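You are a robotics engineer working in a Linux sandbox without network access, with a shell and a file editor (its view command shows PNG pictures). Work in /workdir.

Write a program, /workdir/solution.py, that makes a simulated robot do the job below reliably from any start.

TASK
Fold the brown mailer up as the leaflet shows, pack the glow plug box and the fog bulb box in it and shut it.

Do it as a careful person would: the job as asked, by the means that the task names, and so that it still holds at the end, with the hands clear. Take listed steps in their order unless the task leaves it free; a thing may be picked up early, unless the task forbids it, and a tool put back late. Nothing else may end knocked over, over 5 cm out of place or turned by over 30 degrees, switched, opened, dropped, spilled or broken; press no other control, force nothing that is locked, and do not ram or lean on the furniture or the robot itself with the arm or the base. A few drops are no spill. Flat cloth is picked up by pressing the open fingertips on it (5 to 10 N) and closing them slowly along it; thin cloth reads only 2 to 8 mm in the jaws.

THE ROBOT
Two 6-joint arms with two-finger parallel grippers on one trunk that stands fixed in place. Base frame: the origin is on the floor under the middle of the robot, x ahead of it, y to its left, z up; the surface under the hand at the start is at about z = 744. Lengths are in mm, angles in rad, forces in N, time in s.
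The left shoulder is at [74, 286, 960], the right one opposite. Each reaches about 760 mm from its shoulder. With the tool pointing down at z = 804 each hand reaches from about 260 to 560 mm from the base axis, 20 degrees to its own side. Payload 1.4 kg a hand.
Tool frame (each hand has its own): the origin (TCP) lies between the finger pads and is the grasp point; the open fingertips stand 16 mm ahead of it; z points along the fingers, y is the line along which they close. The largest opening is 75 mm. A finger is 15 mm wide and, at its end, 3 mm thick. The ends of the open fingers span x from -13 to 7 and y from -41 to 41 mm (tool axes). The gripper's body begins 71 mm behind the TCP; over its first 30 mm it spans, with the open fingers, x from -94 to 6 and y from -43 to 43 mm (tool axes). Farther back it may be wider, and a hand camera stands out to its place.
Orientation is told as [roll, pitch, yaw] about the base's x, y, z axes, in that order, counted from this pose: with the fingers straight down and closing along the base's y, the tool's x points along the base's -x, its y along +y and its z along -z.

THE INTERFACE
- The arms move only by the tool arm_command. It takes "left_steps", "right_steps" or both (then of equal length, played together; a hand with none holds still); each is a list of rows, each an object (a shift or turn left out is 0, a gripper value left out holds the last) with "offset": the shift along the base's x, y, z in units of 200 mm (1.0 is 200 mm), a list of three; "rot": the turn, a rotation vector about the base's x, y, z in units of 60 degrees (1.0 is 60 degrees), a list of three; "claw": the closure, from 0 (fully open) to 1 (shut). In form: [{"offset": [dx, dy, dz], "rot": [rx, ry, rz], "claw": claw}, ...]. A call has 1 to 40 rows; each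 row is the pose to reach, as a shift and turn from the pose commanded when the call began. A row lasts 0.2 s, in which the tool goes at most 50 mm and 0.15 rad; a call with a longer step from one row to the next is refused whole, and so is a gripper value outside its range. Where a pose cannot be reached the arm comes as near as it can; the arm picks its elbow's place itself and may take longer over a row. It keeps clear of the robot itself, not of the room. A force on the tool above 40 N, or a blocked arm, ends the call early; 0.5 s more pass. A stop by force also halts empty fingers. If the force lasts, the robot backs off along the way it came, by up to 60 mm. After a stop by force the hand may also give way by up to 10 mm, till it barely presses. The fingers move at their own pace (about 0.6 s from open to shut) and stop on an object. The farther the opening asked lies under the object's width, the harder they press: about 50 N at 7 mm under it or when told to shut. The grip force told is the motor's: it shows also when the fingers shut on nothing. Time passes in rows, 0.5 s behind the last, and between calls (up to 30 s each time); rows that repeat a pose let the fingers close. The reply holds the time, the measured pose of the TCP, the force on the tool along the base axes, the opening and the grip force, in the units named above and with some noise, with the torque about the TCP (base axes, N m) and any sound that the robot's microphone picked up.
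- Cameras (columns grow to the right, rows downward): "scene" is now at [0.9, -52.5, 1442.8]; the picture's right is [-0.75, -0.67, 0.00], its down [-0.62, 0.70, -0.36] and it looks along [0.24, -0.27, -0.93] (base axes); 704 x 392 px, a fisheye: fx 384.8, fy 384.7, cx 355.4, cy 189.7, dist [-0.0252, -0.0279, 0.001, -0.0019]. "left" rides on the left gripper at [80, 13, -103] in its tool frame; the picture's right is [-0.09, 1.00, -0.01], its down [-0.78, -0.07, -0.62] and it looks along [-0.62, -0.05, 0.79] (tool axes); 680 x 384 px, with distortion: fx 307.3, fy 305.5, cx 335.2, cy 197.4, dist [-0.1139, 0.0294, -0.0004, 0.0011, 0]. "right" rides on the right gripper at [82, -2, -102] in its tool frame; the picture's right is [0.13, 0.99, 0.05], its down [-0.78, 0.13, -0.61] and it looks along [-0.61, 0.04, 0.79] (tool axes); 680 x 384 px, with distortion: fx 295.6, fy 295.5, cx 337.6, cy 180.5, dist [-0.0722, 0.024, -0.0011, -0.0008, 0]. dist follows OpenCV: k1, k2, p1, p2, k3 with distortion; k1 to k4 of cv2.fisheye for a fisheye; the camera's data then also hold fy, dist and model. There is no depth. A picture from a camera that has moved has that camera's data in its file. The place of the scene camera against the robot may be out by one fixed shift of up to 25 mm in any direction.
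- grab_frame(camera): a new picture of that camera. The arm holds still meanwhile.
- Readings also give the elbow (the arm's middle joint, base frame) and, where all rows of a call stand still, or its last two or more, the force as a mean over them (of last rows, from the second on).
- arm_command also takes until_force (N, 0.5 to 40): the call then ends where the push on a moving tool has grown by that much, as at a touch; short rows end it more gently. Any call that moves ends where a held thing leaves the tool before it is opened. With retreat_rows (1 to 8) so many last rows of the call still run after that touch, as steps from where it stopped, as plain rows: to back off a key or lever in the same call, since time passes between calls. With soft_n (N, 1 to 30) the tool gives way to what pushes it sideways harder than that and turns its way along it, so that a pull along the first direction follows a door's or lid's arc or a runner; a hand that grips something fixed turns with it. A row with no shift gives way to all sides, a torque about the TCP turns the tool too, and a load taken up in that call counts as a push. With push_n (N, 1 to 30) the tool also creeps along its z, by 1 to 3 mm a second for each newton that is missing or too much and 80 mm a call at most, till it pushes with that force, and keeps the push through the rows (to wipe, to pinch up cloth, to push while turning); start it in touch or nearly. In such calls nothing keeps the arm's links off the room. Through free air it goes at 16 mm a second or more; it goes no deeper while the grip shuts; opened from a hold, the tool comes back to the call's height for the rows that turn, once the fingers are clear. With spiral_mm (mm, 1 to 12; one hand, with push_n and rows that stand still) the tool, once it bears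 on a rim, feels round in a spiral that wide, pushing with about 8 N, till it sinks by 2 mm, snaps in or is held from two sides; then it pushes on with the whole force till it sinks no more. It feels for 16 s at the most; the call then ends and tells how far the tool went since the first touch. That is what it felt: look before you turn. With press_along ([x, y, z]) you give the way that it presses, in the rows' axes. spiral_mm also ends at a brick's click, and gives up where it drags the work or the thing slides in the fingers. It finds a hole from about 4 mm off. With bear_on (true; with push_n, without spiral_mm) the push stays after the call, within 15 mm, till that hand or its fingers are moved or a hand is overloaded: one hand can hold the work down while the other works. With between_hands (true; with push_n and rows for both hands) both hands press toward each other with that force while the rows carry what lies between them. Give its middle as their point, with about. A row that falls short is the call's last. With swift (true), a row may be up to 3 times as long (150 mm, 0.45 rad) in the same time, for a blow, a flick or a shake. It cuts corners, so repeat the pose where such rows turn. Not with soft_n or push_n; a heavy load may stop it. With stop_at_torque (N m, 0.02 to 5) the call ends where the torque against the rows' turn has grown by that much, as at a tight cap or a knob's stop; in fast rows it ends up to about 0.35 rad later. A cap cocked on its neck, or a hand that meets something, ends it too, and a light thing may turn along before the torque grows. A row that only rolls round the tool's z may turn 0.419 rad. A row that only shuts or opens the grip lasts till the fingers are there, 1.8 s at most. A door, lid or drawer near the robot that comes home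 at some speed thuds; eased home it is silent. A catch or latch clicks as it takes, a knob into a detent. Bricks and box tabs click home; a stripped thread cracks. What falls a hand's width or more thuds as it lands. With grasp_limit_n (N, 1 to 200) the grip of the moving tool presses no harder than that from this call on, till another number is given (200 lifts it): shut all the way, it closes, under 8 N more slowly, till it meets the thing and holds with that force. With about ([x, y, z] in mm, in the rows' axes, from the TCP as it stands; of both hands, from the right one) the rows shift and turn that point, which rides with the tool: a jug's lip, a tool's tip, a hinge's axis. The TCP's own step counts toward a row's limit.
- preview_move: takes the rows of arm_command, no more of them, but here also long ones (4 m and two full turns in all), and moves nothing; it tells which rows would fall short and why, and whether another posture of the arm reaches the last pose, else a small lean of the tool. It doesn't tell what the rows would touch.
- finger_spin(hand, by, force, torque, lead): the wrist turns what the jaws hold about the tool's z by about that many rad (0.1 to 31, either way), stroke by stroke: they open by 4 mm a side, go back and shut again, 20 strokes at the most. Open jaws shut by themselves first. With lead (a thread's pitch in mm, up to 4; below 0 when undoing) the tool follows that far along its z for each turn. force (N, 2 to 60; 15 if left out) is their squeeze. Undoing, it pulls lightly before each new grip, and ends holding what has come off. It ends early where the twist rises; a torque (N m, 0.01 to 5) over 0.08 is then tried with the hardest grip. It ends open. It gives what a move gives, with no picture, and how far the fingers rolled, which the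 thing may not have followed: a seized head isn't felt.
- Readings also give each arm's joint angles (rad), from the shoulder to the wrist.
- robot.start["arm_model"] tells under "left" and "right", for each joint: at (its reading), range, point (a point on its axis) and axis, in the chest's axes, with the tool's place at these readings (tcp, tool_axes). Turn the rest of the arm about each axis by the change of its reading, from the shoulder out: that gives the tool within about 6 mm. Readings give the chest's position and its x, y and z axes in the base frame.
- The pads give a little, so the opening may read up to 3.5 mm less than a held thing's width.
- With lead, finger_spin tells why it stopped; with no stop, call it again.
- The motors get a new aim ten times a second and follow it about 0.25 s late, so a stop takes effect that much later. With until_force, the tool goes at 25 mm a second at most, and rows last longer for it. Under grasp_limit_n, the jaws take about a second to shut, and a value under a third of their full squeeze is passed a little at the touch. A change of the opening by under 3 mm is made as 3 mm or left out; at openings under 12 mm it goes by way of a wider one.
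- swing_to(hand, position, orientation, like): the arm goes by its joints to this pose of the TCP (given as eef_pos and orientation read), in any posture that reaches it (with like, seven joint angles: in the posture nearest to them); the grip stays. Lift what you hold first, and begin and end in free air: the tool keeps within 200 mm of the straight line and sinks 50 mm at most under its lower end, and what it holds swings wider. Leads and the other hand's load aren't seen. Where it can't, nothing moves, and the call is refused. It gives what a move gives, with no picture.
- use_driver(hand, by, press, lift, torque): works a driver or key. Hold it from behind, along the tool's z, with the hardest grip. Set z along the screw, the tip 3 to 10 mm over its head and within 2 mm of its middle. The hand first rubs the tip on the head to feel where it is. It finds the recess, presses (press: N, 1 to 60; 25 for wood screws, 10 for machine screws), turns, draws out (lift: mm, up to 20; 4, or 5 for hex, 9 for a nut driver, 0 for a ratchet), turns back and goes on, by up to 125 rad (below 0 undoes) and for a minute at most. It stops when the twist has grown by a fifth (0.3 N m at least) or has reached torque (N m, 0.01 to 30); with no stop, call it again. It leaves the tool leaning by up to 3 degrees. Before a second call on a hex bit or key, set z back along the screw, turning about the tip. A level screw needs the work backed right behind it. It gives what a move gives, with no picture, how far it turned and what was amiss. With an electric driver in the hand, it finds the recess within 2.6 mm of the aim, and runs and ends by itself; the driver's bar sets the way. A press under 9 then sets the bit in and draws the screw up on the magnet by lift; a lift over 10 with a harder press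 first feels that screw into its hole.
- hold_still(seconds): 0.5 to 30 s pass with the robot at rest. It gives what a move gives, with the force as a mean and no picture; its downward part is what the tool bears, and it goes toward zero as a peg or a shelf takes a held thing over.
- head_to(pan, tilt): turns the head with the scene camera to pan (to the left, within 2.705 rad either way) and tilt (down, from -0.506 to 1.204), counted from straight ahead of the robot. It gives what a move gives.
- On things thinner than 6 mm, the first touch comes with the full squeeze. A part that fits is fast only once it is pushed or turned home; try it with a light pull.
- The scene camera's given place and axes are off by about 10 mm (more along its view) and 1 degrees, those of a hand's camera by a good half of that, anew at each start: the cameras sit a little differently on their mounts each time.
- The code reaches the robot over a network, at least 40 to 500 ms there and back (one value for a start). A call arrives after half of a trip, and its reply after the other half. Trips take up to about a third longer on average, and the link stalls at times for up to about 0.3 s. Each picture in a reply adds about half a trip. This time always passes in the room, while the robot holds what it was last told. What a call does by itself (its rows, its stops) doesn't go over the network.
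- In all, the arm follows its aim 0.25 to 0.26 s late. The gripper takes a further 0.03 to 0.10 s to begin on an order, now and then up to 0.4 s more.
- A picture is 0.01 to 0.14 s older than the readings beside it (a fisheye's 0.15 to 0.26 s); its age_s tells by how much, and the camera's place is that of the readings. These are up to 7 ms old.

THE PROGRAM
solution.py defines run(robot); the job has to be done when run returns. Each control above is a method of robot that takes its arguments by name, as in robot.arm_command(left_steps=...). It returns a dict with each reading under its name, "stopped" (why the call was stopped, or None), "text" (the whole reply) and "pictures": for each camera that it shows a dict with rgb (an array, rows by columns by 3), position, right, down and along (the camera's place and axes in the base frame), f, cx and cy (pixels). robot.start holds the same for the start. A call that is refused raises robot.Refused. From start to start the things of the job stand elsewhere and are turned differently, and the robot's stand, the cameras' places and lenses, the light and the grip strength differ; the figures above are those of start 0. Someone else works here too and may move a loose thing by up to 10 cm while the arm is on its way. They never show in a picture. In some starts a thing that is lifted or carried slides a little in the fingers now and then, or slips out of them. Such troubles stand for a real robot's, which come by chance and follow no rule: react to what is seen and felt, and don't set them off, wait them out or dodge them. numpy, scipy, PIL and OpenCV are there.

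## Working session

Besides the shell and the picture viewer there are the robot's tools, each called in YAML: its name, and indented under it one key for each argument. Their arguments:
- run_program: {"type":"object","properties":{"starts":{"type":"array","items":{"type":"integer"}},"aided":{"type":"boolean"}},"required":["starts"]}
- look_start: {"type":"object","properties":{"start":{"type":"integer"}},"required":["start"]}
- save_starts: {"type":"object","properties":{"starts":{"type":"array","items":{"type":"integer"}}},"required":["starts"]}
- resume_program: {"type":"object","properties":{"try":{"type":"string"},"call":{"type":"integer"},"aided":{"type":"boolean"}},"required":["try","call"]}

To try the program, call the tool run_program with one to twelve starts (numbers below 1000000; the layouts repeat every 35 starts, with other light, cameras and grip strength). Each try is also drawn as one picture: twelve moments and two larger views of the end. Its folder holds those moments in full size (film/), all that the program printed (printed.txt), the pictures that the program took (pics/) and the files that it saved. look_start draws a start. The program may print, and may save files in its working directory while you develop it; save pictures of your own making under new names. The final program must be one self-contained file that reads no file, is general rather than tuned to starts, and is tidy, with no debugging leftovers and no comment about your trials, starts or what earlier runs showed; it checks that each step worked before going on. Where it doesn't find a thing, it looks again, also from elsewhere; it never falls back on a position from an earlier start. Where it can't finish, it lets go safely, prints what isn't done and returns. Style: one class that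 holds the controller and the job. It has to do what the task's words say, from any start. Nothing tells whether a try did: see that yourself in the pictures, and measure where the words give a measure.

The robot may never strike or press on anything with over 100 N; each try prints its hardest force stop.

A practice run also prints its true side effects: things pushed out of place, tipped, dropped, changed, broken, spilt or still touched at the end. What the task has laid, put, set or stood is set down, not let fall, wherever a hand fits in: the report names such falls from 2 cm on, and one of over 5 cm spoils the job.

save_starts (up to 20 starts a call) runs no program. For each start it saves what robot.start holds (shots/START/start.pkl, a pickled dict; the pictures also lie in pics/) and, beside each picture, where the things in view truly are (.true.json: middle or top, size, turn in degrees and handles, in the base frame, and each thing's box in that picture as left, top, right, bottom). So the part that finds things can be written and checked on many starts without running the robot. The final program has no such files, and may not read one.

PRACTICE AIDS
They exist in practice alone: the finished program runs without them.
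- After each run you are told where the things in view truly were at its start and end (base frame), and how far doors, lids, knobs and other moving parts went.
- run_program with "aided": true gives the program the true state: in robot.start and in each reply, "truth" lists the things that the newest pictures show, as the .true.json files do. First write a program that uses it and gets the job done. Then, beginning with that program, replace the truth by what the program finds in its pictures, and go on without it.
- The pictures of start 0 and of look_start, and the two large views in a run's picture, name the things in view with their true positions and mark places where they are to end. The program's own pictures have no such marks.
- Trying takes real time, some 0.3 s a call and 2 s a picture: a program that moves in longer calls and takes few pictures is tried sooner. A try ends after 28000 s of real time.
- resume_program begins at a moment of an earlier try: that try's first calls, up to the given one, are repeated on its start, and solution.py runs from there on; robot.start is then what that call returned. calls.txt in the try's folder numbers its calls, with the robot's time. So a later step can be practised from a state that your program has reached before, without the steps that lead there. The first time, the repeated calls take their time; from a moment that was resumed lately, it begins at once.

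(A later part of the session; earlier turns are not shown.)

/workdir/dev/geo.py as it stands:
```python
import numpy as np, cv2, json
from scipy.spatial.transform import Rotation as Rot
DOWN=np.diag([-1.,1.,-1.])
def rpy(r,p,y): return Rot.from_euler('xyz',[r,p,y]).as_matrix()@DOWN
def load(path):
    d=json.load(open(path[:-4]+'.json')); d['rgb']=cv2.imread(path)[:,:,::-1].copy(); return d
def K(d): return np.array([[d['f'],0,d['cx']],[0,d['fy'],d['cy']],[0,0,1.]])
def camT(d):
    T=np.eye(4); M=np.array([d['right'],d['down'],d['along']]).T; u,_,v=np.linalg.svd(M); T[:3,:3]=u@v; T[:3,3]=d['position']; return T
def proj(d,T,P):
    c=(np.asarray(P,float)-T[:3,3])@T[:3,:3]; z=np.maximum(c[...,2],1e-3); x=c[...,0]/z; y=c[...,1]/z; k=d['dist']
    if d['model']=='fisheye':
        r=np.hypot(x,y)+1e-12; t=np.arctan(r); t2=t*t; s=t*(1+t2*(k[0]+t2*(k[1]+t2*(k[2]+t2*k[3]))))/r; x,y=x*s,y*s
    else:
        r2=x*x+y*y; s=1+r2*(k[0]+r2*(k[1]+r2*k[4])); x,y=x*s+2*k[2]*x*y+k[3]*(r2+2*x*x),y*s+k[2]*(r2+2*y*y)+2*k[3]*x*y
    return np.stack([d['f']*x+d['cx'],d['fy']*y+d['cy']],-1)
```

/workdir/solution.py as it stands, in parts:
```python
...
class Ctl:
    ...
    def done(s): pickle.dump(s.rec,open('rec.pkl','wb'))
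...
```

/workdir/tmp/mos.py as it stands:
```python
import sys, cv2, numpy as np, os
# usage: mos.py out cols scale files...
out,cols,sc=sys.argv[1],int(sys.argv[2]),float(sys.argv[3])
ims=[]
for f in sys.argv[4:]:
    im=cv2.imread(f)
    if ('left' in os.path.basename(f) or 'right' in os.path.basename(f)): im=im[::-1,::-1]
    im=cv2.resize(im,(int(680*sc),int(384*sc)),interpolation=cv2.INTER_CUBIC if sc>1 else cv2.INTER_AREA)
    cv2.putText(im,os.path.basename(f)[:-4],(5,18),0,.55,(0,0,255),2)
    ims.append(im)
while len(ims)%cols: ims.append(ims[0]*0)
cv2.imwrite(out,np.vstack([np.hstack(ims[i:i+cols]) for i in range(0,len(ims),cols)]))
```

View /workdir/tmp/a.png

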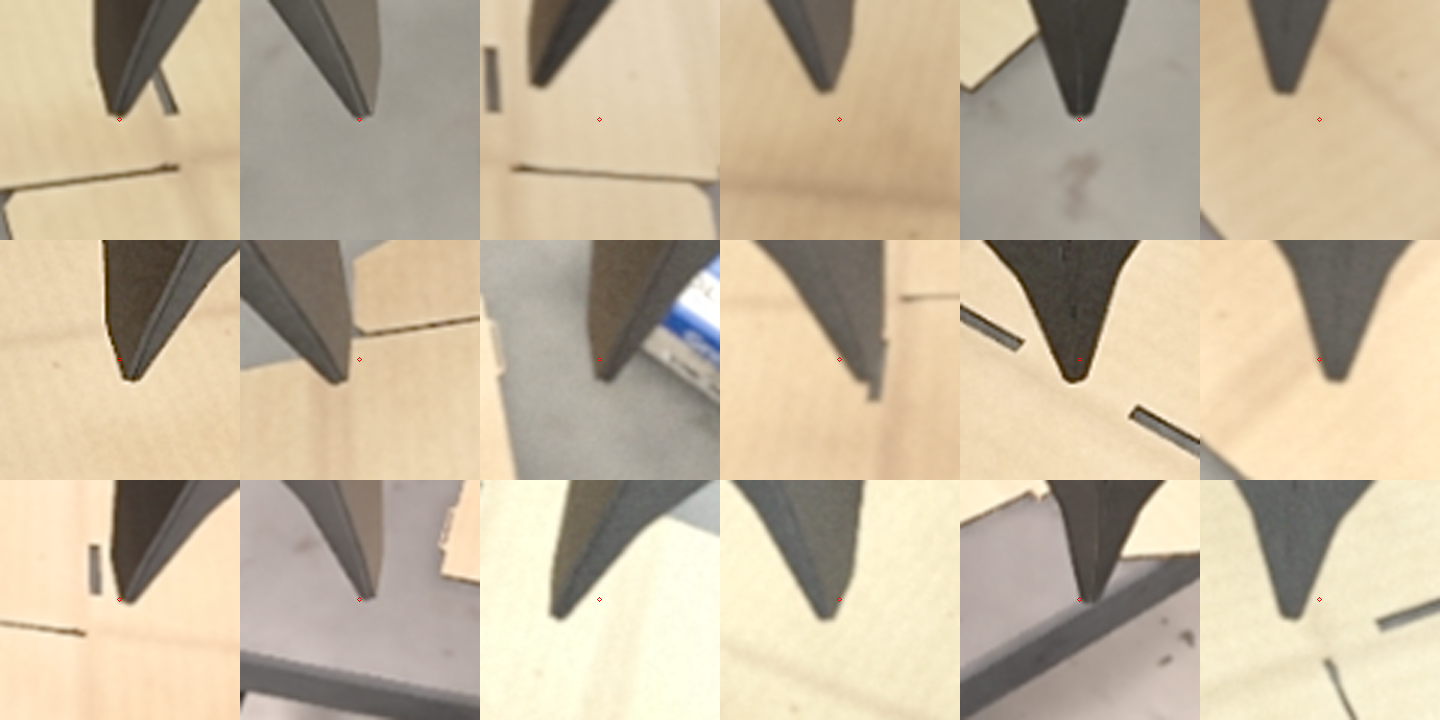

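```bash
cd /workdir && mkdir -p src && cat > src/a_head.py <<'E'
"""Folds a flat mailer up, packs the glow plug box and the fog bulb box in it and shuts it.

Lengths are in mm and angles in degrees, except for joints and rotation vectors (rad). A pose is a
4 x 4 matrix; a hand's pose is that of the middle between its fingertips. The mailer's frame lies on
the table under the middle of its floor, with x toward the lid and y to the left.
"""
import cv2
import numpy as np
from scipy.ndimage import gaussian_filter1d, map_coordinates
from scipy.optimize import least_squares
from scipy.spatial.transform import Rotation

inv = np.linalg.inv
norm = np.linalg.norm

# ---------------------------------------------------------------------------------------- the robot
SIDE = {'left': 1, 'right': -1}
OTHER = {'left': 'right', 'right': 'left'}
DOWN = np.diag([-1., 1., -1.])
TIP_AHEAD = 16.                           # from the TCP to the fingertips
WRIST_TO_TIP = np.array([44, 0, 182.3])
UPPER_ARM, FOREARM, FOREARM_BEND, WRIST_DROP = 264., np.hypot(245, 60), np.arctan2(60, 245), 74.
JOINT_LOW = np.array([-2.58, -1.536, .035, -1.536, -1.536, -2.059])
JOINT_HIGH = np.array([2.58, 2.059, 3.054, 1.536, 1.536, 2.059])
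OPEN = 75.
FINGER_CORNERS = np.array([[5.5, -38.7, 0], [5.5, 38.7, 0]])   # what a hand's camera sees foremost
# How far an arm's readings may be out: shift, turn, six joints, shift and turn of its camera.
ARM_DOUBT = np.r_[[6] * 3, [.012] * 3, .012, .006, .008, [.04] * 3, [6] * 3, [.01] * 3]

# --------------------------------------------------------------------------------------- the mailer
CARD = 3.                                 # thickness
# The left half of each panel on the flat blank: parent, hinge (axis across it, place), outline.
HALF_PANELS = {
    'floor': (None, None, [(-56.5, 0), (-56.5, 98), (56.5, 98), (56.5, 0)]),
    'front': ('floor', (0, -56.5), [(-98.5, 0), (-101.7, 7.8), (-109.5, 11), (-109.5, 95.5),
                                    (-56.5, 95.5), (-56.5, 0)]),
    'back': ('floor', (0, 56.5), [(56.5, 0), (56.5, 95.5), (109.5, 95.5), (109.5, 0)]),
    'lid': ('back', (0, 109.5), [(109.5, 0), (109.5, 88), (220, 88), (220, 0)]),
    'flap': ('lid', (0, 220), [(220, 0), (220, 83.2), (249, 83.2), (257, 79.5), (263.5, 73),
                               (267, 64), (267, 0)]),
    'front ear': ('front', (1, 94.7), [(-108, 95), (-106, 123), (-92, 148.2), (-63.5, 148.2),
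                                       (-59.5, 144), (-59.5, 95)]),
    'back ear': ('back', (1, 94.7), [(59.5, 95), (59.5, 144), (63.5, 148.2), (92, 148.2),
                                     (106, 123), (108, 95)]),
    'outer': ('floor', (1, 98), [(-58, 98), (-58, 151.5), (58, 151.5), (58, 98)]),
    'top': ('outer', (1, 151.5), [(-54, 151.5), (-53.7, 158), (53.7, 158), (54, 151.5)]),
    'inner': ('top', (1, 158), [(-53.7, 158), (-51, 209.7), (-40.5, 209.7), (-38.5, 212.5),
                                (-21, 212.5), (-19, 209.7), (19, 209.7), (21, 212.5), (38.5, 212.5),
                                (40.5, 209.7), (51, 209.7), (53.7, 158)]),
    'wing': ('lid', (1, 86.7), [(112.5, 87), (113.5, 95), (117, 102), (123.5, 110), (133, 117.3),
                                (144, 124), (158, 131.5), (197.5, 131.5), (212.5, 87)]),
}


class Failure(Exception):
    """A step could not be done."""


# ----------------------------------------------------------------------------------------- geometry
def turn(vector):
    return Rotation.from_rotvec(vector).as_matrix()


def pose(place=(0, 0, 0), axes=np.eye(3), point=(0, 0, 0)):
    """The pose with these axes that has its own point at the place."""
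    result = np.eye(4)
    result[:3, :3] = axes
    result[:3, 3] = np.asarray(place, float) - axes @ np.asarray(point, float)
    return result


def from_vector(vector):
    return pose(vector[:3], turn(vector[3:6]))


def to_vector(frame):
    return np.r_[frame[:3, 3], Rotation.from_matrix(frame[:3, :3]).as_rotvec()]


def flat_pose(x, y, z, yaw):
    return pose((x, y, z), turn([0, 0, np.radians(yaw)]))


def yaw_of(frame):
    return np.degrees(np.arctan2(frame[1, 0], frame[0, 0]))


def carry(frame, points):
    return np.asarray(points, float) @ frame[:3, :3].T + frame[:3, 3]


def sin(angle):
    return np.sin(np.radians(angle))


def cos(angle):
    return np.cos(np.radians(angle))


def aim(yaw=0., tilt=0., toward=0.):
    """A hand's axes: pointing down, turned by yaw, then tilted to point toward a bearing."""
    lean = np.radians(tilt) * np.array([sin(toward), -cos(toward), 0])
    return turn(lean) @ turn([0, 0, np.radians(yaw)]) @ DOWN


def between(start, end, share):
    twist = Rotation.from_matrix(end[:3, :3] @ start[:3, :3].T).as_rotvec()
    return pose(start[:3, 3] + share * (end - start)[:3, 3], turn(share * twist) @ start[:3, :3])


def joints_for(hand, tip):
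    """The joint angles for a pose, and their least room to a limit (below 0 if out of reach)."""
    axes = tip[:3, :3]
    wrist = tip[:3, 3] - axes @ WRIST_TO_TIP - [60, 300 * SIDE[hand], 960]
    bearing = np.arctan2(wrist[1], wrist[0])
    pitch, sway, roll = Rotation.from_matrix(turn([0, 0, -bearing]) @ axes @ DOWN).as_euler('YXZ')
    out = np.hypot(wrist[0], wrist[1]) - 20 + WRIST_DROP * np.sin(pitch)
    up = wrist[2] + WRIST_DROP * np.cos(pitch)
    stretch = (out ** 2 + up ** 2 - UPPER_ARM ** 2 - FOREARM ** 2) / (2 * UPPER_ARM * FOREARM)
    bend = np.arccos(np.clip(stretch, -1, 1))
    shoulder = np.arctan2(out, up) - np.arctan2(FOREARM * np.sin(bend), UPPER_ARM + FOREARM * np.cos(bend))
    elbow = bend + FOREARM_BEND
    joints = np.array([bearing, shoulder, elbow, pitch + np.pi - shoulder - elbow, sway, roll])
    room = min((joints - JOINT_LOW).min(), (JOINT_HIGH - joints).min(), bend - .15 - max(stretch - 1, 0))
    return joints, room


def pose_for(hand, joints):
    bearing, shoulder, elbow, wrist, sway, roll = joints
    pitch, forearm = shoulder + elbow + wrist - np.pi, shoulder + elbow - FOREARM_BEND
    out = 20 + UPPER_ARM * np.sin(shoulder) + FOREARM * np.sin(forearm) - WRIST_DROP * np.sin(pitch)
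    up = UPPER_ARM * np.cos(shoulder) + FOREARM * np.cos(forearm) - WRIST_DROP * np.cos(pitch)
    axes = turn([0, 0, bearing]) @ Rotation.from_euler('YXZ', [pitch, sway, roll]).as_matrix() @ DOWN
    place = (60 + out * np.cos(bearing), 300 * SIDE[hand] + out * np.sin(bearing), 960 + up)
    return pose(place, axes, -WRIST_TO_TIP)


def whole_panels():
    """name -> (parent, point on the hinge, axis that folds it up, outline running clockwise)"""
    panels = {}
    for name, (parent, hinge, half) in HALF_PANELS.items():
        left = np.array(half, float)
        right = left[::-1] * [1, -1]
        across, place = hinge or (0, 1)
        if across == 0:
            panels[name] = (parent, np.array([place, 0, CARD / 2]), np.array([0, -np.sign(place), 0]),
                            np.vstack([left, right[1:-1]]))
            continue
        for side, sign in SIDE.items():
            panels[f'{side} {name}'] = (parent if parent in panels else f'{side} {parent}',
                                        np.array([0, sign * place, CARD / 2]), np.array([sign, 0, 0]),
                                        left if sign > 0 else right)
    return panels


PANELS = whole_panels()


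def panel_poses(folds):
    """Where the points of each panel of the flat blank get to when the creases are at these angles."""
    poses = {None: np.eye(4)}
    for name, (parent, point, axis, _) in PANELS.items():
        poses[name] = poses[parent] @ pose(point, turn(np.radians(folds.get(name, 0)) * axis), point)
    return poses


def blank_rim(step=4.):
    """Points along the flat blank's upper edge and the outward direction at each."""
    outlines = [panel[3].astype(np.float32) for panel in PANELS.values()]
    rim = []
    for outline in outlines:
        for a, b in zip(outline, np.roll(outline, -1, 0)):
            count = int(norm(b - a) / step)
            out = np.array([a[1] - b[1], b[0] - a[0]]) / norm(b - a)
            for point in a + np.outer((np.arange(count) + .5) / max(count, 1), b - a):
                if all(cv2.pointPolygonTest(other, tuple(point + 5 * out), True) < -3 for other in outlines):
                    rim.append([*point, CARD, *out, 0])
    return np.hsplit(np.array(rim), 2)


RIM, RIM_OUT = blank_rim()


# ----------------------------------------------------------------------------------------- pictures
def stated_camera(picture):
    axes = np.array([picture['right'], picture['down'], picture['along']]).T
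    u, _, v = np.linalg.svd(axes)
    return pose(picture['position'], u @ v)


def project(picture, camera, points):
    """Pixels of points; NaN for those far outside the lens's field."""
    seen = carry(inv(camera), points)
    depth = np.where(np.hypot(seen[..., 0], seen[..., 1]) < 1.9 * seen[..., 2], seen[..., 2], np.nan)
    x, y, k = seen[..., 0] / depth, seen[..., 1] / depth, picture['dist']
    r2 = x * x + y * y + 1e-18
    if picture['model'] == 'fisheye':
        angle = np.arctan(np.sqrt(r2))
        scale = angle * np.polyval([*k[::-1], 1], angle ** 2) / np.sqrt(r2)
        x, y = x * scale, y * scale
    else:
        scale = np.polyval([k[4], k[1], k[0], 1], r2)
        x, y = (x * scale + 2 * k[2] * x * y + k[3] * (r2 + 2 * x * x),
                y * scale + 2 * k[3] * x * y + k[2] * (r2 + 2 * y * y))
    return np.stack([picture['f'] * x + picture['cx'], picture['fy'] * y + picture['cy']], -1)


def sample(image, pixels):
    pixels = np.nan_to_num(pixels, nan=-9.)
    return map_coordinates(image, [pixels[..., 1], pixels[..., 0]], order=1, cval=np.nan)


def warmth_and_light(picture):
    """Per pixel, how far the colour leans from blue toward brown and yellow, and how bright it is."""
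    rgb = cv2.GaussianBlur(picture['rgb'].astype(np.float32), (0, 0), .8)
    return np.log((rgb[..., 0] + .5 * rgb[..., 1] + 12) / (1.5 * rgb[..., 2] + 12)), rgb.mean(2)


def register_on_blank(picture, camera, reach=70):
    """Moves a camera (in the mailer's frame) till the flat blank's edge lies as in its picture.

    Gives the camera and the number of edge points that agree."""
    warmth, light = warmth_and_light(picture)
    inside, outside = (project(picture, camera, RIM + way * RIM_OUT) for way in (-25, 40))
    values = np.array([[sample(image, pixels) for image in (warmth, light)] for pixels in (inside, outside)])
    on, off = (part[:, np.isfinite(part[0])] for part in values)
    if on.shape[1] < 60:
        return camera, 0
    card = np.median(on[:, on[1] > .7 * np.percentile(on[1], 85)], 1)
    off = off[:, (off[1] > .35 * card[1]) & (off[0] < card[0] - .12)]
    if off.shape[1] < 20:
        return camera, 0
    table = np.median(off, 1)
    dark = cv2.morphologyEx(np.uint8(light < .55 * table[1]), cv2.MORPH_OPEN, np.ones((9, 9)))
    hidden = cv2.dilate(dark, np.ones((5, 5))) > 0
    coarse = np.where(hidden, np.nan, 20. * (warmth > (card[0] + table[0]) / 2) * (light > .5 * card[1]))
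    fine = np.where(hidden, np.nan, picture['rgb'] @ np.array([1, .3, -.6]))
    doubt, change = np.array([15, 15, 15, .08, .08, .08]), np.zeros(6)
    for span in [s for s in (70, 50, 35, 25, 15, 10, 6, 4, 3, 3) if s <= reach]:
        rough = span > 6
        view = camera @ from_vector(change * doubt)
        pixels = project(picture, view, RIM)
        along = project(picture, view, RIM + np.cross([0, 0, 1], RIM_OUT)) - pixels
        out = np.c_[-along[:, 1], along[:, 0]] / norm(along, axis=1)[:, None]
        steps = np.arange(-span - 4, span + 4.01, 1 if rough else .25)
        profiles = sample(coarse if rough else fine, pixels[:, None] + steps[:, None] * out[:, None])
        drop = np.nan_to_num(-gaussian_filter1d(profiles, 2 if rough else 3, order=1, truncate=2.5))
        drop[:, abs(steps) > span] = 0
        offset = steps[(drop * np.exp(-.5 * rough * (steps / span) ** 2)).argmax(1)]
        found = (drop.max(1) > 1.5) & (abs(offset) < span)
        slopes = np.array([((project(picture, view @ from_vector(1e-3 * doubt * unit), RIM) - pixels) * out)
                           .sum(1)[found] / 1e-3 for unit in np.eye(6)]).T
        step, misses = robust_step(np.nan_to_num(slopes), offset[found], change, max(span / 6, .5), 6 if rough else 1)
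        change += step
    return camera @ from_vector(change * doubt), int((abs(misses) < 1).sum())


def robust_step(slopes, offsets, change, scale, redundancy=1.):
    """One step of a fit that ignores stray offsets and draws the change toward zero."""
    step = np.zeros(len(change))
    for width in (3, 3, 3, 1, 1, 1, 1, 1):
        weighted = slopes.T / (1 + ((offsets - slopes @ step) / (scale * width)) ** 2) / (scale ** 2 * redundancy)
        step = np.linalg.solve(weighted @ slopes + np.eye(len(change)), weighted @ offsets - change)
    return step, offsets - slopes @ step


def find_fingertip(brightest, near):
    """The foremost pixel of the dark finger near a pixel; the fingers point up in the picture."""
    size, zoom = 80, 4
    patch = cv2.getRectSubPix(brightest, (size, size), tuple(near))
    patch = cv2.resize(patch, None, fx=zoom, fy=zoom, interpolation=cv2.INTER_CUBIC)
    dark = np.uint8(patch < (np.percentile(patch, 2) + np.percentile(patch, 55)) / 2)
    labels = cv2.connectedComponents(cv2.morphologyEx(dark, cv2.MORPH_OPEN, np.ones((5, 5))))[1]
    rows, columns = np.nonzero(labels == 1 + np.bincount(labels[-1], minlength=2)[1:].argmax())
    tip = np.array([columns[rows < rows.min() + zoom].mean(), rows.min() - .5])
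    return near + (tip + .5) / zoom - size / 2


E
cat > src/b_motion.py <<'E'
class MailerJob:
    """The controller of the two arms and the job that they do."""

    def __init__(self, robot):
        self.robot = robot
        self.reading = robot.start
        self.arm_error = {hand: np.zeros(len(ARM_DOUBT)) for hand in SIDE}
        self.mount = {hand: inv(self.read_pose(hand)) @ stated_camera(robot.start['pictures'][hand])
                      for hand in SIDE}
        self.ordered = {hand: self.read_pose(hand) for hand in SIDE}
        self.opening = {hand: OPEN for hand in SIDE}
        self.mailer = pose((400, 0, 742))     # till it is seen, a frame over the table to move the hands in
        self.folds = {}
        self.scene_camera = None

    # ------------------------------------------------------------------------------------- motion
    def read_pose(self, hand):
        axes = Rotation.from_euler('xyz', self.reading[hand + '_orientation']).as_matrix() @ DOWN
        return pose(self.reading[hand + '_eef_pos'], axes, (0, 0, -TIP_AHEAD))

    @staticmethod
    def corrected(hand, read, error):
        """Where a hand truly is when it reads this pose."""
        tip = pose_for(hand, joints_for(hand, read)[0] + error[6:12])
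        return pose(tip[:3, 3] + error[:3], turn(error[3:6]) @ tip[:3, :3])

    def as_read(self, hand, tip):
        """What a hand reads when it is at this pose in the mailer's frame, and its joints' room."""
        error, tip = self.arm_error[hand], self.mailer @ tip
        joints, room = joints_for(hand, pose(tip[:3, 3] - error[:3], turn(-error[3:6]) @ tip[:3, :3]))
        read = pose_for(hand, joints - error[6:12])
        return read, min(room + .06, joints_for(hand, read)[1])

    def where(self, hand):
        """The hand's pose in the mailer's frame."""
        return inv(self.mailer) @ self.corrected(hand, self.read_pose(hand), self.arm_error[hand])

    def goal(self, hand):
        """The pose last ordered, in the mailer's frame."""
        return inv(self.mailer) @ self.corrected(hand, self.ordered[hand], self.arm_error[hand])

    def move(self, paths, pace=45., swing=.14, rest=0, **options):
        """Plays a path for each named hand, all in step, and tells whether they ran to their ends.

        A path is a list of stations in the mailer's frame: poses, or pairs of pose and opening.
        A row goes pace mm and swing rad at most; rest rows of standing still follow."""
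        rows = {hand: [(self.goal(hand), self.opening[hand])] for hand in paths}
        for stations in zip(*paths.values()):
            legs, count = {}, 1
            for hand, station in zip(paths, stations):
                start, was = rows[hand][-1]
                end, opening = station if isinstance(station, tuple) else (station, was)
                step = to_vector(inv(start) @ end)
                count = max(count, int(np.ceil(max(norm(step[:3]) / pace, norm(step[3:]) / swing) - 1e-6)))
                legs[hand] = start, end, was, opening
            for hand, (start, end, was, opening) in legs.items():
                rows[hand] += [(between(start, end, share), was + share * (opening - was))
                               for share in np.arange(1, count + 1) / count]
        rows = {hand: [(self.as_read(hand, tip)[0], opening) for tip, opening in path[1:] + path[-1:] * rest]
                for hand, path in rows.items()}
        length = len(next(iter(rows.values())))
        return all(self.play({hand: path[first:first + 40] for hand, path in rows.items()}, options)
                   for first in range(0, length, 40))

    def play(self, rows, options):
        """One call of the arms."""
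        steps = {}
        for hand, path in rows.items():
            start = self.ordered[hand]
            steps[hand + '_steps'] = [
                {'offset': ((read - start)[:3, 3] - TIP_AHEAD * (read - start)[:3, 2]).dot(1 / 200).tolist(),
                 'rot': (to_vector(read @ inv(start))[3:] / np.radians(60)).tolist(),
                 'claw': float(np.clip(1 - opening / OPEN, 0, 1))} for read, opening in path]
        self.reading = self.robot.arm_command(**steps, **options)
        whole = not self.reading['stopped'] and 'out of reach' not in self.reading['text']
        for hand, path in rows.items():
            now = self.read_pose(hand), min(self.reading[hand + '_gripper_width'], OPEN)
            self.ordered[hand], self.opening[hand] = path[-1] if whole else now
        return whole

    def shift(self, hand, by, **options):
        return self.move({hand: [pose(by) @ self.goal(hand)]}, **options)

    def in_room(self, place, axes):
        """A pose given in the robot's base frame, in the mailer's frame."""
        return inv(self.mailer) @ pose(place, axes)

    def park(self, *hands):
        """Takes hands out of the head camera's view of the table."""
        self.move({hand: [(self.in_room((230, 400 * SIDE[hand], 960), aim(30 * SIDE[hand])), OPEN)]
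                   for hand in hands or SIDE})

E
cat > src/c_calib.py <<'E'
    # -------------------------------------------------------------- the flat blank as a yardstick
    def picture(self, camera):
        return self.robot.grab_frame(camera=camera)['pictures'][camera]

    def top_view(self, picture, image, cell, height):
        """An image of the head camera laid out on a level plane: rows along x from 0, columns along y from -800."""
        x, y = np.mgrid[0:1000:cell, -800:800:cell]
        return sample(image, project(picture, self.scene_camera, np.stack([x, y, 0 * x + height], -1)))

    def search_blank(self, picture):
        """The flat blank's rough pose in a picture of the head camera, or None."""
        cell, half, height = 5, 60, self.mailer[2, 3]
        warmth, light = (self.top_view(picture, image, cell, height) for image in warmth_and_light(picture))
        middle = np.s_[60:140, 80:240]
        warmth = warmth - np.nanpercentile(warmth[middle], 35)
        card = np.float32((warmth > .15) & (warmth < .8) & (light > np.nanpercentile(light[middle], 45)))
        card, best = np.pad(card, half), (.6, None)
        for yaw in range(0, 360, 3):
            shape = np.zeros((2 * half + 1, 2 * half + 1), np.float32)
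            for *_, outline in PANELS.values():
                corners = outline @ flat_pose(0, 0, 0, yaw)[:2, :2].T / cell + half
                cv2.fillPoly(shape, [np.int32(np.round(16 * corners[:, ::-1]))], 1, shift=4)
            scores = cv2.matchTemplate(card, 2 * shape - cv2.dilate(shape, np.ones((9, 9))), cv2.TM_CCORR)
            row, column = np.unravel_index(scores.argmax(), scores.shape)
            if scores.max() / shape.sum() > best[0]:
                best = scores.max() / shape.sum(), flat_pose(row * cell, column * cell - 800, height, yaw)
        return best[1]

    def find_blank(self):
        """Turns the head till it has the flat blank in view."""
        self.park()
        for pan, tilt in ((0, 1.03), (.3, 1.03), (-.3, 1.03), (0, .8)):
            self.reading = self.robot.head_to(pan=pan, tilt=tilt)
            picture = self.picture('scene')
            self.scene_camera = stated_camera(picture)
            found = self.search_blank(picture)
            if found is not None:
                self.mailer = found
                return
        raise Failure('the flat mailer is nowhere to be seen')

    def calibrate(self):
        """Looks at the blank from many sides and works out the errors of both arms and all cameras."""
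        views = [((330, 130, 130), 0, 0, 0), ((340, 130, 70), 10, 28, 10), ((430, 170, 100), -10, 25, -70),
                 ((400, 200, 60), -10, 45, -80), ((480, 170, 100), -70, 22, -45), ((420, 160, 110), -120, 8, -110),
                 ((390, 230, 80), -90, 20, -90), ((340, 160, 80), -50, 0, 0)]
        middle = carry(self.mailer, (50, 0, 0))
        shift = np.array([np.clip(middle[0] - 450, -70, 20), np.clip(middle[1], -70, 70), middle[2]])
        shots = {hand: [] for hand in SIDE}
        for place, yaw, tilt, toward in views:
            self.move({hand: [self.in_room(shift + np.multiply(place, (1, sign, 1)), aim(sign * yaw, tilt, sign * toward))]
                       for hand, sign in SIDE.items()}, rest=1)
            for hand in SIDE:
                shots[hand].append(self.picture(hand))
        sights, tips = {}, {}
        for hand, pictures in shots.items():
            fits = [register_on_blank(picture, inv(self.mailer) @ stated_camera(picture)) for picture in pictures]
            sights[hand] = [(stated_camera(picture) @ inv(self.mount[hand]), camera)
                            for picture, (camera, agreeing) in zip(pictures, fits) if agreeing > 80]
            brightest = np.float32(np.max([picture['rgb'][..., 0] for picture in pictures], 0))
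            tips[hand] = [find_fingertip(brightest, near)
                          for near in project(pictures[0], self.mount[hand], FINGER_CORNERS)]
        if min(map(len, sights.values())) < 5:
            return False

        def unpack(x):
            return self.mailer @ flat_pose(*x[:4]), dict(zip(SIDE, x[4:].reshape(2, -1) * ARM_DOUBT))

        def misses(x):
            mailer, errors = unpack(x)
            result = []
            for hand, error in errors.items():
                mount = self.mount[hand] @ from_vector(error[12:])
                result += list((project(shots[hand][0], mount, FINGER_CORNERS) - tips[hand]).ravel() / .4)
                for read, camera in sights[hand]:
                    miss = to_vector(mount @ inv(mailer @ camera) @ self.corrected(hand, read, error))
                    result += list(miss / [.7, .7, .7, .003, .003, .003])
            return np.r_[x[4:], result]

        fit = least_squares(misses, np.zeros(4 + 2 * len(ARM_DOUBT)), loss='soft_l1', f_scale=2.5, max_nfev=25)
        self.mailer, self.arm_error = unpack(fit.x)
        camera, agreeing = self.overview()
        self.scene_camera = self.mailer @ camera
        return agreeing > 200 and np.percentile(abs(fit.fun), 90) < 3

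    def overview(self):
        self.park()
        return register_on_blank(self.picture('scene'), inv(self.mailer) @ self.scene_camera, 25)

E
cat > dev/harness.py <<'E'

# ======================= development harness =======================
import pickle, base64, zlib, copy, traceback, time
np.set_printoptions(precision=1,suppress=True,linewidth=220)
SHORT={'front wall':'F','back wall':'B','lid':'L','tuck flap':'T'}
class Spy:
    def __init__(s,robot):
        s.r=robot; s.start=robot.start; s.Refused=robot.Refused; s.n=N0; s.f=open('log.txt','w'); s.T={}; s.rec=[]; s.states={}; s.job=None; s.fresh=[]; s.take(robot.start)
    def log(s,*a): print(*a,file=s.f,flush=True)
    def take(s,r):
        s.fresh=[]
        for t in r.get('truth',[]) or []:
            k=t['name'].replace('brown mailer','').strip() or 'M'; s.T[k]=t; s.fresh.append(k)
    def ang(s):
        o=''
        if 'M' in s.fresh:
            m=s.T['M']; d=carry(inv(s.job.mailer),m['centre'])-[0,0,1.5]; o='M(%.0f %.0f %.0f|%.0f/%d) '%(*d,(m['yaw']+90-yaw_of(s.job.mailer)+90)%180-90,m['tilt'])
        return o+' '.join(SHORT.get(k,''.join(w[0] for w in k.split()))+'=%.0f'%s.T[k]['now'] for k in sorted(s.fresh) if abs(s.T[k].get('now',0))>1.5 and (SHOW is None or any(w in k for w in SHOW)))
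    def save(s):
        if s.job is not None: s.states[s.n]=pickle.dumps({k:v for k,v in s.job.__dict__.items() if k not in('robot','reading')})
    def __getattr__(s,name):
        fn=getattr(s.r,name)
        def call(**kw):
            s.save(); r=fn(**kw); s.n+=1; s.take(r); j=s.job
            s.rec.append(dict({k:v for k,v in r.items() if k!='pictures'},n=s.n,call=name,cam=kw.get('camera')))
            if name=='arm_command':
                j.reading=r; o=[]
                for h in SIDE:
                    if h+'_steps' in kw:
                        st=kw[h+'_steps'][-1]; a=j.ordered[h]; R=turn(np.array(st['rot'])*np.radians(60))@a[:3,:3]
                        g=inv(j.mailer)@j.corrected(h,pose(a[:3,3]-16*a[:3,2]+200*np.array(st['offset']),R,(0,0,-16)),j.arm_error[h])
                        o.append('%s(%.0f %.0f %.0f) e(%.1f %.1f %.1f) F(%.0f %.0f %.0f) w%.0f'%(h[0],*g[:3,3],*(j.where(h)-g)[:3,3],*r[h+'_wrist_force'],r[h+'_gripper_width']))
                ex=[l[:150] for l in r['text'].split('\n') if not l.startswith(('left_','right_','chest','head','time_s','left joints','right joints','taken','stops so far'))]
                s.log(s.n,*o,s.ang(),*(['!!']+ex if ex else []))
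            return r
        return call
def run(robot):
    spy=Spy(robot)
    if STATE:
        j=Dev.__new__(Dev); j.__dict__.update(pickle.loads(zlib.decompress(base64.b85decode(STATE)))); j.robot=spy; j.reading=robot.start
    else: j=Dev(spy)
    spy.job=j
    global log; log=spy.log
    try: j.main()
    except Exception: spy.log(traceback.format_exc()[-900:])
    finally:
        spy.save(); spy.log('t=',j.reading.get('time_s')); pickle.dump((spy.rec,spy.states),open('rec.pkl','wb'))
SHOW=None
E
cat > dev/build.py <<'E'
# build.py exp.py [try call]  -> solution.py with harness
import sys,glob,pickle,zlib,base64
src=''.join(open(f).read() for f in sorted(glob.glob('/workdir/src/[a-y]_*.py')))
st,n0='',0
if len(sys.argv)>2:
    n0=int(sys.argv[3]); st=base64.b85encode(zlib.compress(pickle.load(open(f'/workdir/runs/{sys.argv[2]}/rec.pkl','rb'))[1][n0])).decode()
open('/workdir/solution.py','w').write(src+open('/workdir/dev/harness.py').read()+f'STATE={st!r}\nN0={n0}\n'+open(sys.argv[1]).read())
import py_compile; py_compile.compile('/workdir/solution.py',doraise=True)
E
cat > tmp/e.py <<'E'
class Dev(MailerJob):
    def main(s):
        s.find_blank(); log(to_vector(s.mailer))
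        t=time.process_time(); ok=s.calibrate(); log(ok,time.process_time()-t,s.mailer[:3,3],yaw_of(s.mailer))
        for h in SIDE: log(s.arm_error[h]*np.r_[1,1,1,[57.3]*9,1,1,1,[57.3]*3])
        # touch test: pressing in different attitudes
        for R,pt in [((0,0,0),(-3,0,0)),((-80,0,0),(-3,0,0)),((0,30,-90),(-3,0,0)),((0,25,0),(5,0,0)),((-90,25,-90),(5,0,0))]:
            P=lambda z:{h:[(pose((-10,130*g,z),aim(R[0]*g,R[1],R[2]*g),pt),0)] for h,g in SIDE.items()}
            s.move(P(25)); s.move(P(-1),pace=6,rest=2); log('   z',[carry(s.where(h),pt)[2].round(1) for h in SIDE]); s.move(P(25))
E
python3 dev/build.py tmp/e.py
cat > tmp/t.py <<'E'
import sys,time; sys.path[:0]=['.','dev']
from solution import *
import geo
for st in (10,9,7,16):
    d=geo.load(f'runs/013_start{st}/pics/003_scene.png'); j=MailerJob.__new__(MailerJob); j.mailer=pose((400,0,742)); j.scene_camera=stated_camera(d); t=time.time(); B=j.search_blank(d); print(B[:3,3],yaw_of(B),time.time()-t)
    for f in ['003_scene','007_left','008_right']:
        d=geo.load(f'runs/013_start{st}/pics/{f}.png'); t=time.time(); c,n=register_on_blank(d,inv(B)@stated_camera(d)); print(n,time.time()-t)
E
python3 tmp/t.py
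```

```text
[430. -70. 742.] 0.0 0.282778263092041
344 0.04324674606323242
255 0.03951883316040039
263 0.04392552375793457
[365.  20. 742.] 6.000000000000001 0.2631261348724365
345 0.039266109466552734
254 0.04411005973815918
177 0.037713050842285156
[405. -75. 742.] 12.0 0.28695225715637207
329 0.03994131088256836
200 0.043474435806274414
241 0.04430842399597168
[425. -50. 742.] -9.000000000000014 0.27872586250305176
344 0.04345703125
242 0.04213309288024902
205 0.04253721237182617
```

run_program:
  starts: [10,16]
  aided: true

```text
start 10: the program ran to its end; ended at 60 s after 44 calls; force stops 0; side effects: none; picture: runs/014_start10/film.png
truly, at the start (base frame, mm): brown mailer middle [429.0, -73.0, 749.0], turned -90.0 degrees; glow plug box middle [341.0, -331.0, 760.0], turned 115.0 degrees; brown mailer inside top [433.0, -73.0, 751.0], turned -90.0 degrees; fog bulb box middle [407.0, 386.0, 761.0], turned -118.0 degrees; brown mailer right front ear middle [348.0, -193.0, 749.0], turned to -0.0 degrees (shut 90.0, open 0.0); brown mailer left front ear middle [347.0, 46.0, 749.0], turned to -0.0 degrees (shut 90.0, open 0.0); brown mailer right outer wall middle [430.0, -198.0, 749.0], turned to -0.0 degrees (shut 90.0, open 0.0); brown mailer right wall top middle [430.0, -228.0, 749.0], turned to 0.0 degrees (shut 90.0, open 0.0); brown mailer right inner wall middle [430.0, -258.0, 749.0], turned to 0.0 degrees (shut 90.0, open 0.0); brown mailer left inner wall middle [429.0, 111.0, 749.0], turned to 0.0 degrees (shut 90.0, open 0.0); brown mailer left wall top middle [429.0, 81.0, 749.0], turned to 0.0 degrees (shut 90.0, open 0.0); brown mailer left outer wall middle [429.0, 52.0, 749.0], turned to -0.0 degrees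 (shut 90.0, open 0.0); brown mailer front wall middle [347.0, -74.0, 749.0], turned to 0.0 degrees (shut 90.0, open 0.0); brown mailer right back ear middle [511.0, -193.0, 749.0], turned to 0.0 degrees (shut 90.0, open 0.0); brown mailer left back ear middle [511.0, 46.0, 749.0], turned to 0.0 degrees (shut 90.0, open 0.0); brown mailer back wall middle [512.0, -73.0, 749.0], turned to -0.0 degrees (shut 90.0, open 0.0)
truly, at the end (base frame, mm): brown mailer middle [430.0, -74.0, 749.0], turned -90.0 degrees; glow plug box middle [341.0, -331.0, 760.0], turned 115.0 degrees; brown mailer inside top [434.0, -74.0, 751.0], turned -90.0 degrees; fog bulb box middle [407.0, 386.0, 761.0], turned -118.0 degrees; brown mailer left outer wall middle [429.0, 51.0, 749.0], turned to -0.0 degrees (shut 90.0, open 0.0); brown mailer right outer wall middle [430.0, -199.0, 749.0], turned to -0.0 degrees (shut 90.0, open 0.0); brown mailer left wall top middle [429.0, 81.0, 749.0], turned to 0.1 degrees (shut 90.0, open 0.0); brown mailer right wall top middle [430.0, -228.0, 749.0], turned to 0.1 degrees (shut 90.0, open 0.0); brown mailer left inner wall middle [429.0, 111.0, 749.0], turned to -0.0 degrees (shut 90.0, open 0.0); brown mailer right inner wall middle [430.0, -258.0, 749.0], turned to -0.0 degrees (shut 90.0, open 0.0); brown mailer left front ear middle [347.0, 46.0, 749.0], turned to 0.0 degrees (shut 90.0, open 0.0); brown mailer right front ear middle [348.0, -193.0, 749.0], turned to 0.0 degrees (shut 90.0, open 0.0); brown mailer right back ear middle [512.0, -193.0, 749.0], turned to 0.0 degrees (shut 90.0, open 0.0); brown mailer left back ear middle [511.0, 46.0, 749.0], turned to 0.0 degrees (shut 90.0, open 0.0); brown mailer front wall middle [347.0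, -74.0, 749.0], turned to 0.0 degrees (shut 90.0, open 0.0); brown mailer back wall middle [513.0, -73.0, 749.0], turned to -0.0 degrees (shut 90.0, open 0.0)
truly, parts that move: brown mailer right front ear turns from 90 (shut) to 0 (open) degrees: -0 at the start, -0 to -0 on the way, 0 at the end; brown mailer left front ear turns from 90 (shut) to 0 (open) degrees: -0 at the start, -0 to -0 on the way, 0 at the end; brown mailer right outer wall turns from 90 (shut) to 0 (open) degrees: -0 at the start, -0 to -0 on the way, -0 at the end; brown mailer right wall top turns from 90 (shut) to 0 (open) degrees: 0 at the start, 0 to 0.1 on the way, 0.1 at the end; brown mailer right inner wall turns from 90 (shut) to 0 (open) degrees: 0 at the start, 0 to 0 on the way, -0 at the end; brown mailer left inner wall turns from 90 (shut) to 0 (open) degrees: 0 at the start, 0 to 0 on the way, -0 at the end; brown mailer left wall top turns from 90 (shut) to 0 (open) degrees: 0 at the start, 0 to 0.1 on the way, 0.1 at the end; brown mailer left outer wall turns from 90 (shut) to 0 (open) degrees: -0 at the start, -0 to -0 on the way, -0 at the end

start 16: the program ran to its end; ended at 58 s after 44 calls; force stops 0; side effects: none; picture: runs/014_start16/film.png
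truly, at the start (base frame, mm): brown mailer middle [426.0, -49.0, 737.0], turned -98.0 degrees; glow plug box middle [521.0, 287.0, 750.0], turned -20.0 degrees; brown mailer inside top [430.0, -50.0, 739.0], turned -98.0 degrees; fog bulb box middle [460.0, -373.0, 751.0], turned 19.0 degrees; brown mailer left front ear middle [362.0, 81.0, 737.0], turned to -0.0 degrees (shut 90.0, open 0.0); brown mailer left wall top middle [448.0, 104.0, 737.0], turned to 0.0 degrees (shut 90.0, open 0.0); brown mailer left outer wall middle [444.0, 74.0, 737.0], turned to -0.0 degrees (shut 90.0, open 0.0); brown mailer left inner wall middle [452.0, 133.0, 737.0], turned to 0.0 degrees (shut 90.0, open 0.0); brown mailer front wall middle [344.0, -38.0, 737.0], turned to 0.0 degrees (shut 90.0, open 0.0); brown mailer left back ear middle [524.0, 57.0, 737.0], turned to 0.0 degrees (shut 90.0, open 0.0); brown mailer back wall middle [509.0, -61.0, 737.0], turned to -0.0 degrees (shut 90.0, open 0.0); brown mailer right front ear middle [328.0, -156.0, 737.0], turned to -0.0 degrees (shut 90.0, open 0.0); brown mailer left lid wing middle [605.0, 32.0, 737.0], turned to 0.0 degrees (shut 90.0, open 0.0); brown mailer right outer wall middle [408.0, -173.0, 737.0], turned to -0.0 degrees (shut 90.0, open 0.0); brown mailer right inner wall middle [400.0, -232.0, 737.0], turned to 0.0 degrees (shut 90.0, open 0.0); brown mailer right wall top middle [404.0, -203.0, 737.0], turned to 0.0 degrees (shut 90.0, open 0.0)
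truly, at the end (base frame, mm): brown mailer middle [427.0, -49.0, 738.0], turned -98.0 degrees; glow plug box middle [521.0, 287.0, 750.0], turned -20.0 degrees; brown mailer inside top [430.0, -50.0, 739.0], turned -98.0 degrees; fog bulb box middle [460.0, -373.0, 751.0], turned 19.0 degrees; brown mailer left outer wall middle [444.0, 75.0, 738.0], turned to -0.0 degrees (shut 90.0, open 0.0); brown mailer right outer wall middle [409.0, -173.0, 738.0], turned to -0.0 degrees (shut 90.0, open 0.0); brown mailer left wall top middle [449.0, 104.0, 738.0], turned to 0.1 degrees (shut 90.0, open 0.0); brown mailer right wall top middle [404.0, -202.0, 738.0], turned to 0.2 degrees (shut 90.0, open 0.0); brown mailer left inner wall middle [453.0, 133.0, 738.0], turned to -0.0 degrees (shut 90.0, open 0.0); brown mailer right inner wall middle [400.0, -231.0, 738.0], turned to -0.0 degrees (shut 90.0, open 0.0); brown mailer left front ear middle [363.0, 81.0, 738.0], turned to 0.0 degrees (shut 90.0, open 0.0); brown mailer right front ear middle [329.0, -156.0, 738.0], turned to 0.0 degrees (shut 90.0, open 0.0); brown mailer left back ear middle [524.0, 58.0, 738.0], turned to 0.0 degrees (shut 90.0, open 0.0); brown mailer right back ear middle [490.0, -179.0, 738.0], turned to 0.0 degrees (shut 90.0, open 0.0); brown mailer front wall middle [345.0, -37.0, 738.0], turned to 0.0 degrees (shut 90.0, open 0.0); brown mailer back wall middle [509.0, -61.0, 738.0], turned to -0.0 degrees (shut 90.0, open 0.0)
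truly, parts that move: brown mailer left front ear turns from 90 (shut) to 0 (open) degrees: -0 at the start, -0 to -0 on the way, 0 at the end; brown mailer left wall top turns from 90 (shut) to 0 (open) degrees: 0 at the start, 0 to 0.1 on the way, 0.1 at the end; brown mailer left outer wall turns from 90 (shut) to 0 (open) degrees: -0 at the start, -0 to -0 on the way, -0 at the end; brown mailer left inner wall turns from 90 (shut) to 0 (open) degrees: 0 at the start, 0 to 0 on the way, -0 at the end; brown mailer front wall turns from 90 (shut) to 0 (open) degrees: 0 at the start, 0 to 0 on the way, 0 at the end; brown mailer left back ear turns from 90 (shut) to 0 (open) degrees: 0 at the start, 0 to 0 on the way, 0 at the end; brown mailer back wall turns from 90 (shut) to 0 (open) degrees: -0 at the start, -0 to -0 on the way, -0 at the end; brown mailer right front ear turns from 90 (shut) to 0 (open) degrees: -0 at the start, -0 to -0 on the way, 0 at the end
```

```bash
cd /workdir && cut -c1-170 runs/014_start10/log.txt; grep -A1 -E 'True|False| -1\) e' runs/014_start16/log.txt | grep -v '^--' | cut -c1-170
```

```text
1 l(-170 400 218) e(1.0 -1.2 -1.1) F(-2 -0 -2) w75 r(-170 -400 218) e(1.5 -0.1 -0.9) F(0 0 -1) w75 M(29 -73 6|0/0) 
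[425. -70. 742.   0.   0.   0.]
4 l(-75 130 130) e(2.1 -1.8 0.8) F(-2 2 -1) w75 r(-75 -130 130) e(-2.9 0.3 1.1) F(-3 -0 0) w75 M(4 -3 6|0/0) 
7 l(-65 130 70) e(-4.1 1.8 -2.9) F(1 -2 -1) w75 r(-65 -130 70) e(-5.1 0.0 -1.8) F(2 1 0) w75 M(4 -3 6|0/0) 
10 l(25 170 100) e(2.4 1.9 1.0) F(-3 1 0) w75 r(25 -170 100) e(2.9 -2.8 0.3) F(-4 1 0) w75 M(4 -3 6|0/0) 
13 l(-5 200 60) e(-1.7 2.3 -0.3) F(-2 -0 1) w75 r(-5 -200 60) e(0.1 -3.2 -0.2) F(-3 2 1) w75 M(4 -3 6|0/0) 
16 l(75 170 100) e(-0.6 -1.3 1.8) F(-2 1 0) w75 r(75 -170 100) e(-3.4 0.6 -2.5) F(1 1 -0) w75 M(4 -3 6|0/0) 
19 l(15 160 110) e(0.5 -1.8 0.8) F(1 -1 0) w75 r(15 -160 110) e(1.5 1.0 -2.1) F(2 1 -1) w75 M(4 -3 6|0/0) 
22 l(-15 230 80) e(-0.9 1.8 -1.8) F(2 -1 -1) w75 r(-15 -230 80) e(-0.8 -2.8 0.4) F(2 0 1) w75 M(4 -3 6|0/0) 
25 l(-65 160 80) e(0.5 -1.0 0.5) F(-2 2 -0) w75 r(-65 -160 80) e(2.3 1.5 -0.2) F(-3 -1 -0) w75 M(4 -3 6|0/0) 
28 l(-206 471 215) e(4.1 0.4 -1.1) F(-1 -1 -1) w75 r(-209 -329 215) e(3.1 -1.1 -1.5) F(1 -0 -1) w75 M(-8 -3 2|-0/0) 
True 3.280886051 [437.4 -70.2 745.5] 0.20599263574545038
[ 5.1  1.6 -1.6  0.4 -0.1 -0.4  0.8  0.1 -0.1 -0.2 -1.1 -4.3 -0.2  0.4 -0.2  0.1  0.   0.1]
[ -5.1  -1.6   1.6   0.   -0.1  -0.4  -0.1   0.1   0.   -3.1   0.6  -2.2  -3.5  -2.4 -11.7  -0.1  -0.3  -0.1]
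30 l(-13 130 25) e(3.7 -2.7 0.9) F(-2 1 -0) w0 r(-13 -130 25) e(-1.0 -0.2 1.0) F(-2 0 1) w0 M(-8 -3 2|-0/0) 
31 l(-13 130 -1) e(-2.0 -0.7 5.1) F(3 0 9) w0 r(-13 -130 -1) e(-1.2 0.5 3.8) F(-1 -0 4) w0 M(-8 -3 2|-0/0) 
   z [np.float64(4.1), np.float64(2.8)]
32 l(-13 130 25) e(0.3 -2.3 -3.7) F(1 0 -1) w0 r(-13 -130 25) e(2.2 0.7 -3.5) F(0 -0 -1) w0 M(-8 -3 2|-0/0) 
33 l(-11 133 25) e(-4.4 0.7 -1.9) F(3 -2 -0) w0 r(-11 -133 25) e(-3.9 0.0 -1.7) F(3 1 -1) w0 M(-8 -3 2|-0/0) 
34 l(-11 133 -1) e(-2.0 0.1 5.0) F(1 -2 8) w0 r(-11 -133 -1) e(-2.1 -0.4 3.9) F(0 2 6) w0 M(-8 -3 2|-0/0) 
   z [np.float64(4.0), np.float64(2.9)]
35 l(-11 133 25) e(0.5 -1.8 -3.7) F(0 -0 -1) w0 r(-11 -133 25) e(2.1 1.7 -2.8) F(-0 0 -1) w0 M(-8 -3 2|-0/0) 
36 l(-13 130 25) e(-4.1 5.3 -4.2) F(2 -1 -1) w0 r(-13 -130 25) e(-4.4 -4.1 -3.7) F(2 -1 -1) w0 M(-8 -3 2|-0/0) 
37 l(-13 130 -1) e(-1.7 0.4 5.6) F(0 3 6) w0 r(-13 -130 -1) e(-2.1 -0.3 4.5) F(-1 -1 5) w0 M(-8 -4 2|-0/0) 
   z [np.float64(4.6), np.float64(3.4)]
38 l(-13 130 25) e(1.9 -1.0 -2.1) F(0 -0 -2) w0 r(-13 -130 25) e(1.9 -0.6 -3.7) F(1 -0 -1) w0 M(-8 -4 2|-0/0) 
39 l(-5 130 27) e(-6.3 -2.2 -3.0) F(2 -2 -2) w0 r(-5 -130 27) e(-7.8 2.7 -3.6) F(2 -0 -1) w0 M(-8 -4 2|-0/0) 
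40 l(-5 130 1) e(-2.7 0.7 4.9) F(-3 0 12) w0 r(-5 -130 1) e(-3.5 -0.5 3.6) F(-6 -1 14) w0 M(-8 -4 2|-0/0) 
   z [np.float64(3.9), np.float64(2.7)]
41 l(-5 130 27) e(1.2 -2.9 -2.1) F(-0 -0 -1) w0 r(-5 -130 27) e(3.2 1.5 -1.4) F(-0 -0 -1) w0 M(-7 -4 2|-0/0) 
42 l(-10 125 27) e(3.8 -1.2 1.6) F(-2 1 1) w0 r(-10 -125 27) e(3.5 -0.7 0.6) F(-2 1 1) w0 M(-7 -4 2|-0/0) 
43 l(-10 125 1) e(-2.7 1.4 5.1) F(-2 2 11) w0 r(-10 -125 1) e(-2.2 -1.8 3.9) F(-1 -1 8) w0 M(-7 -4 2|-0/0) 
   z [np.float64(4.2), np.float64(3.0)]
44 l(-10 125 27) e(1.7 -1.9 -2.3) F(1 -0 0) w0 r(-10 -125 27) e(2.5 -0.1 -3.3) F(0 0 -2) w0 M(-7 -4 2|-0/0) 
t= 60.3
True 2.3211883089999996 [424.4 -52.3 734.3] -8.302947924632523
[ 4.9  1.  -0.2  0.4  0.2 -0.3  0.7  0.3  0.1  1.5 -1.7  0.   1.8 -0.3  0.7 -0.4  0.1 -0.6]
31 l(-13 130 -1) e(-1.2 -0.4 4.2) F(-2 0 4) w0 r(-13 -130 -1) e(-2.0 -1.4 4.1) F(-1 -2 9) w0 M(1 4 1|0/0) 
   z [np.float64(3.2), np.float64(3.1)]
34 l(-11 133 -1) e(-1.7 -0.3 4.4) F(-1 -0 4) w0 r(-11 -133 -1) e(-1.5 -0.9 4.0) F(0 -1 6) w0 M(1 4 1|0/0) 
   z [np.float64(3.4), np.float64(3.0)]
37 l(-13 130 -1) e(-1.1 1.2 4.5) F(-0 3 7) w0 r(-13 -130 -1) e(-2.6 -0.3 4.8) F(-1 -6 11) w0 M(1 4 1|0/0) 
   z [np.float64(3.5), np.float64(3.8)]
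```

```bash
cd /workdir
cat >> dev/harness.py <<'E'
def true_mailer(s):
    T=s.robot.T; piv={'front wall':-56.5,'back wall':56.5,'left outer wall':98j,'right outer wall':-98j}
    a=[complex(*T['M']['centre'][:2])]; b=[0]; th=[]
    for k in piv:
        if k in s.robot.fresh: a.append(complex(*T[k]['pivot'][:2])); b.append(piv[k]); th.append(complex(*T[k]['axis'][:2])*1j/piv[k]*abs(piv[k]))
    a=np.array(a);b=np.array(b); t=np.angle(((a-a.mean())*np.conj(b-b.mean())).sum()/1e4+np.mean(th)); c=a.mean()-b.mean()*np.exp(1j*t)
    return flat_pose(c.real,c.imag,0,np.degrees(t))
def sync(s):
    if not hasattr(s,'t2w'): s.t2w=s.mailer@inv(true_mailer(s))
    s.mailer=s.t2w@true_mailer(s)
def pics(s,*c):
    for k in c: s.picture({'s':'scene','l':'left','r':'right'}[k])
MailerJob.sync=sync; MailerJob.pics=pics
E
cat > tmp/e.py <<'E'
class Dev(MailerJob):
    def drag(s,h,grip,to,depth=7):
        M=s.mailer.copy(); D=inv(M)@to; up=pose((0,0,30)); dn=pose((0,0,-depth))
        s.move({h:[(up@grip,75)]}); s.move({h:[dn@grip]},pace=10,rest=1)
        path=[between(np.eye(4),D,t)@dn@grip for t in np.linspace(0,1,13)[1:]]
        log('room',min(s.as_read(h,p)[1] for p in path))
        s.move({h:path},pace=15,swing=.08,rest=2); s.move({h:[up@D@grip]},pace=10); s.sync(); log(s.mailer[:3,3],yaw_of(s.mailer))
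    def main(s):
        s.sync(); s.park('right'); z=s.mailer[2,3]
        s.drag('left',pose((0,125,3),aim(-90),(-3,0,0)),flat_pose(390,0,z,50))
        s.drag('left',pose((0,125,3),aim(-90),(-3,0,0)),flat_pose(390,0,z,-20),12)
        s.drag('left',pose((0,125,3),aim(-90),(-3,0,0)),flat_pose(390,0,z,0),12)
        s.drag('left',pose((0,125,3),aim(-90),(-3,0,0)),flat_pose(390,0,z,0),12)
        s.park(); s.pics('s')
E
python3 dev/build.py tmp/e.py 014_start10 44
cat > tmp/show.sh <<'E'
# show.sh npics [cols scale]
cd /workdir; D=$(ls -dt runs/* | head -1); echo $D; cut -c1-230 $D/log.txt; [ "${1:-0}" -gt 0 ] && python3 tmp/mos.py tmp/a.png ${2:-2} ${3:-1} $(ls $D/pics/*.png | tail -n $1); tail -3 $D/printed.txt
E
```

```text
(no output)
```

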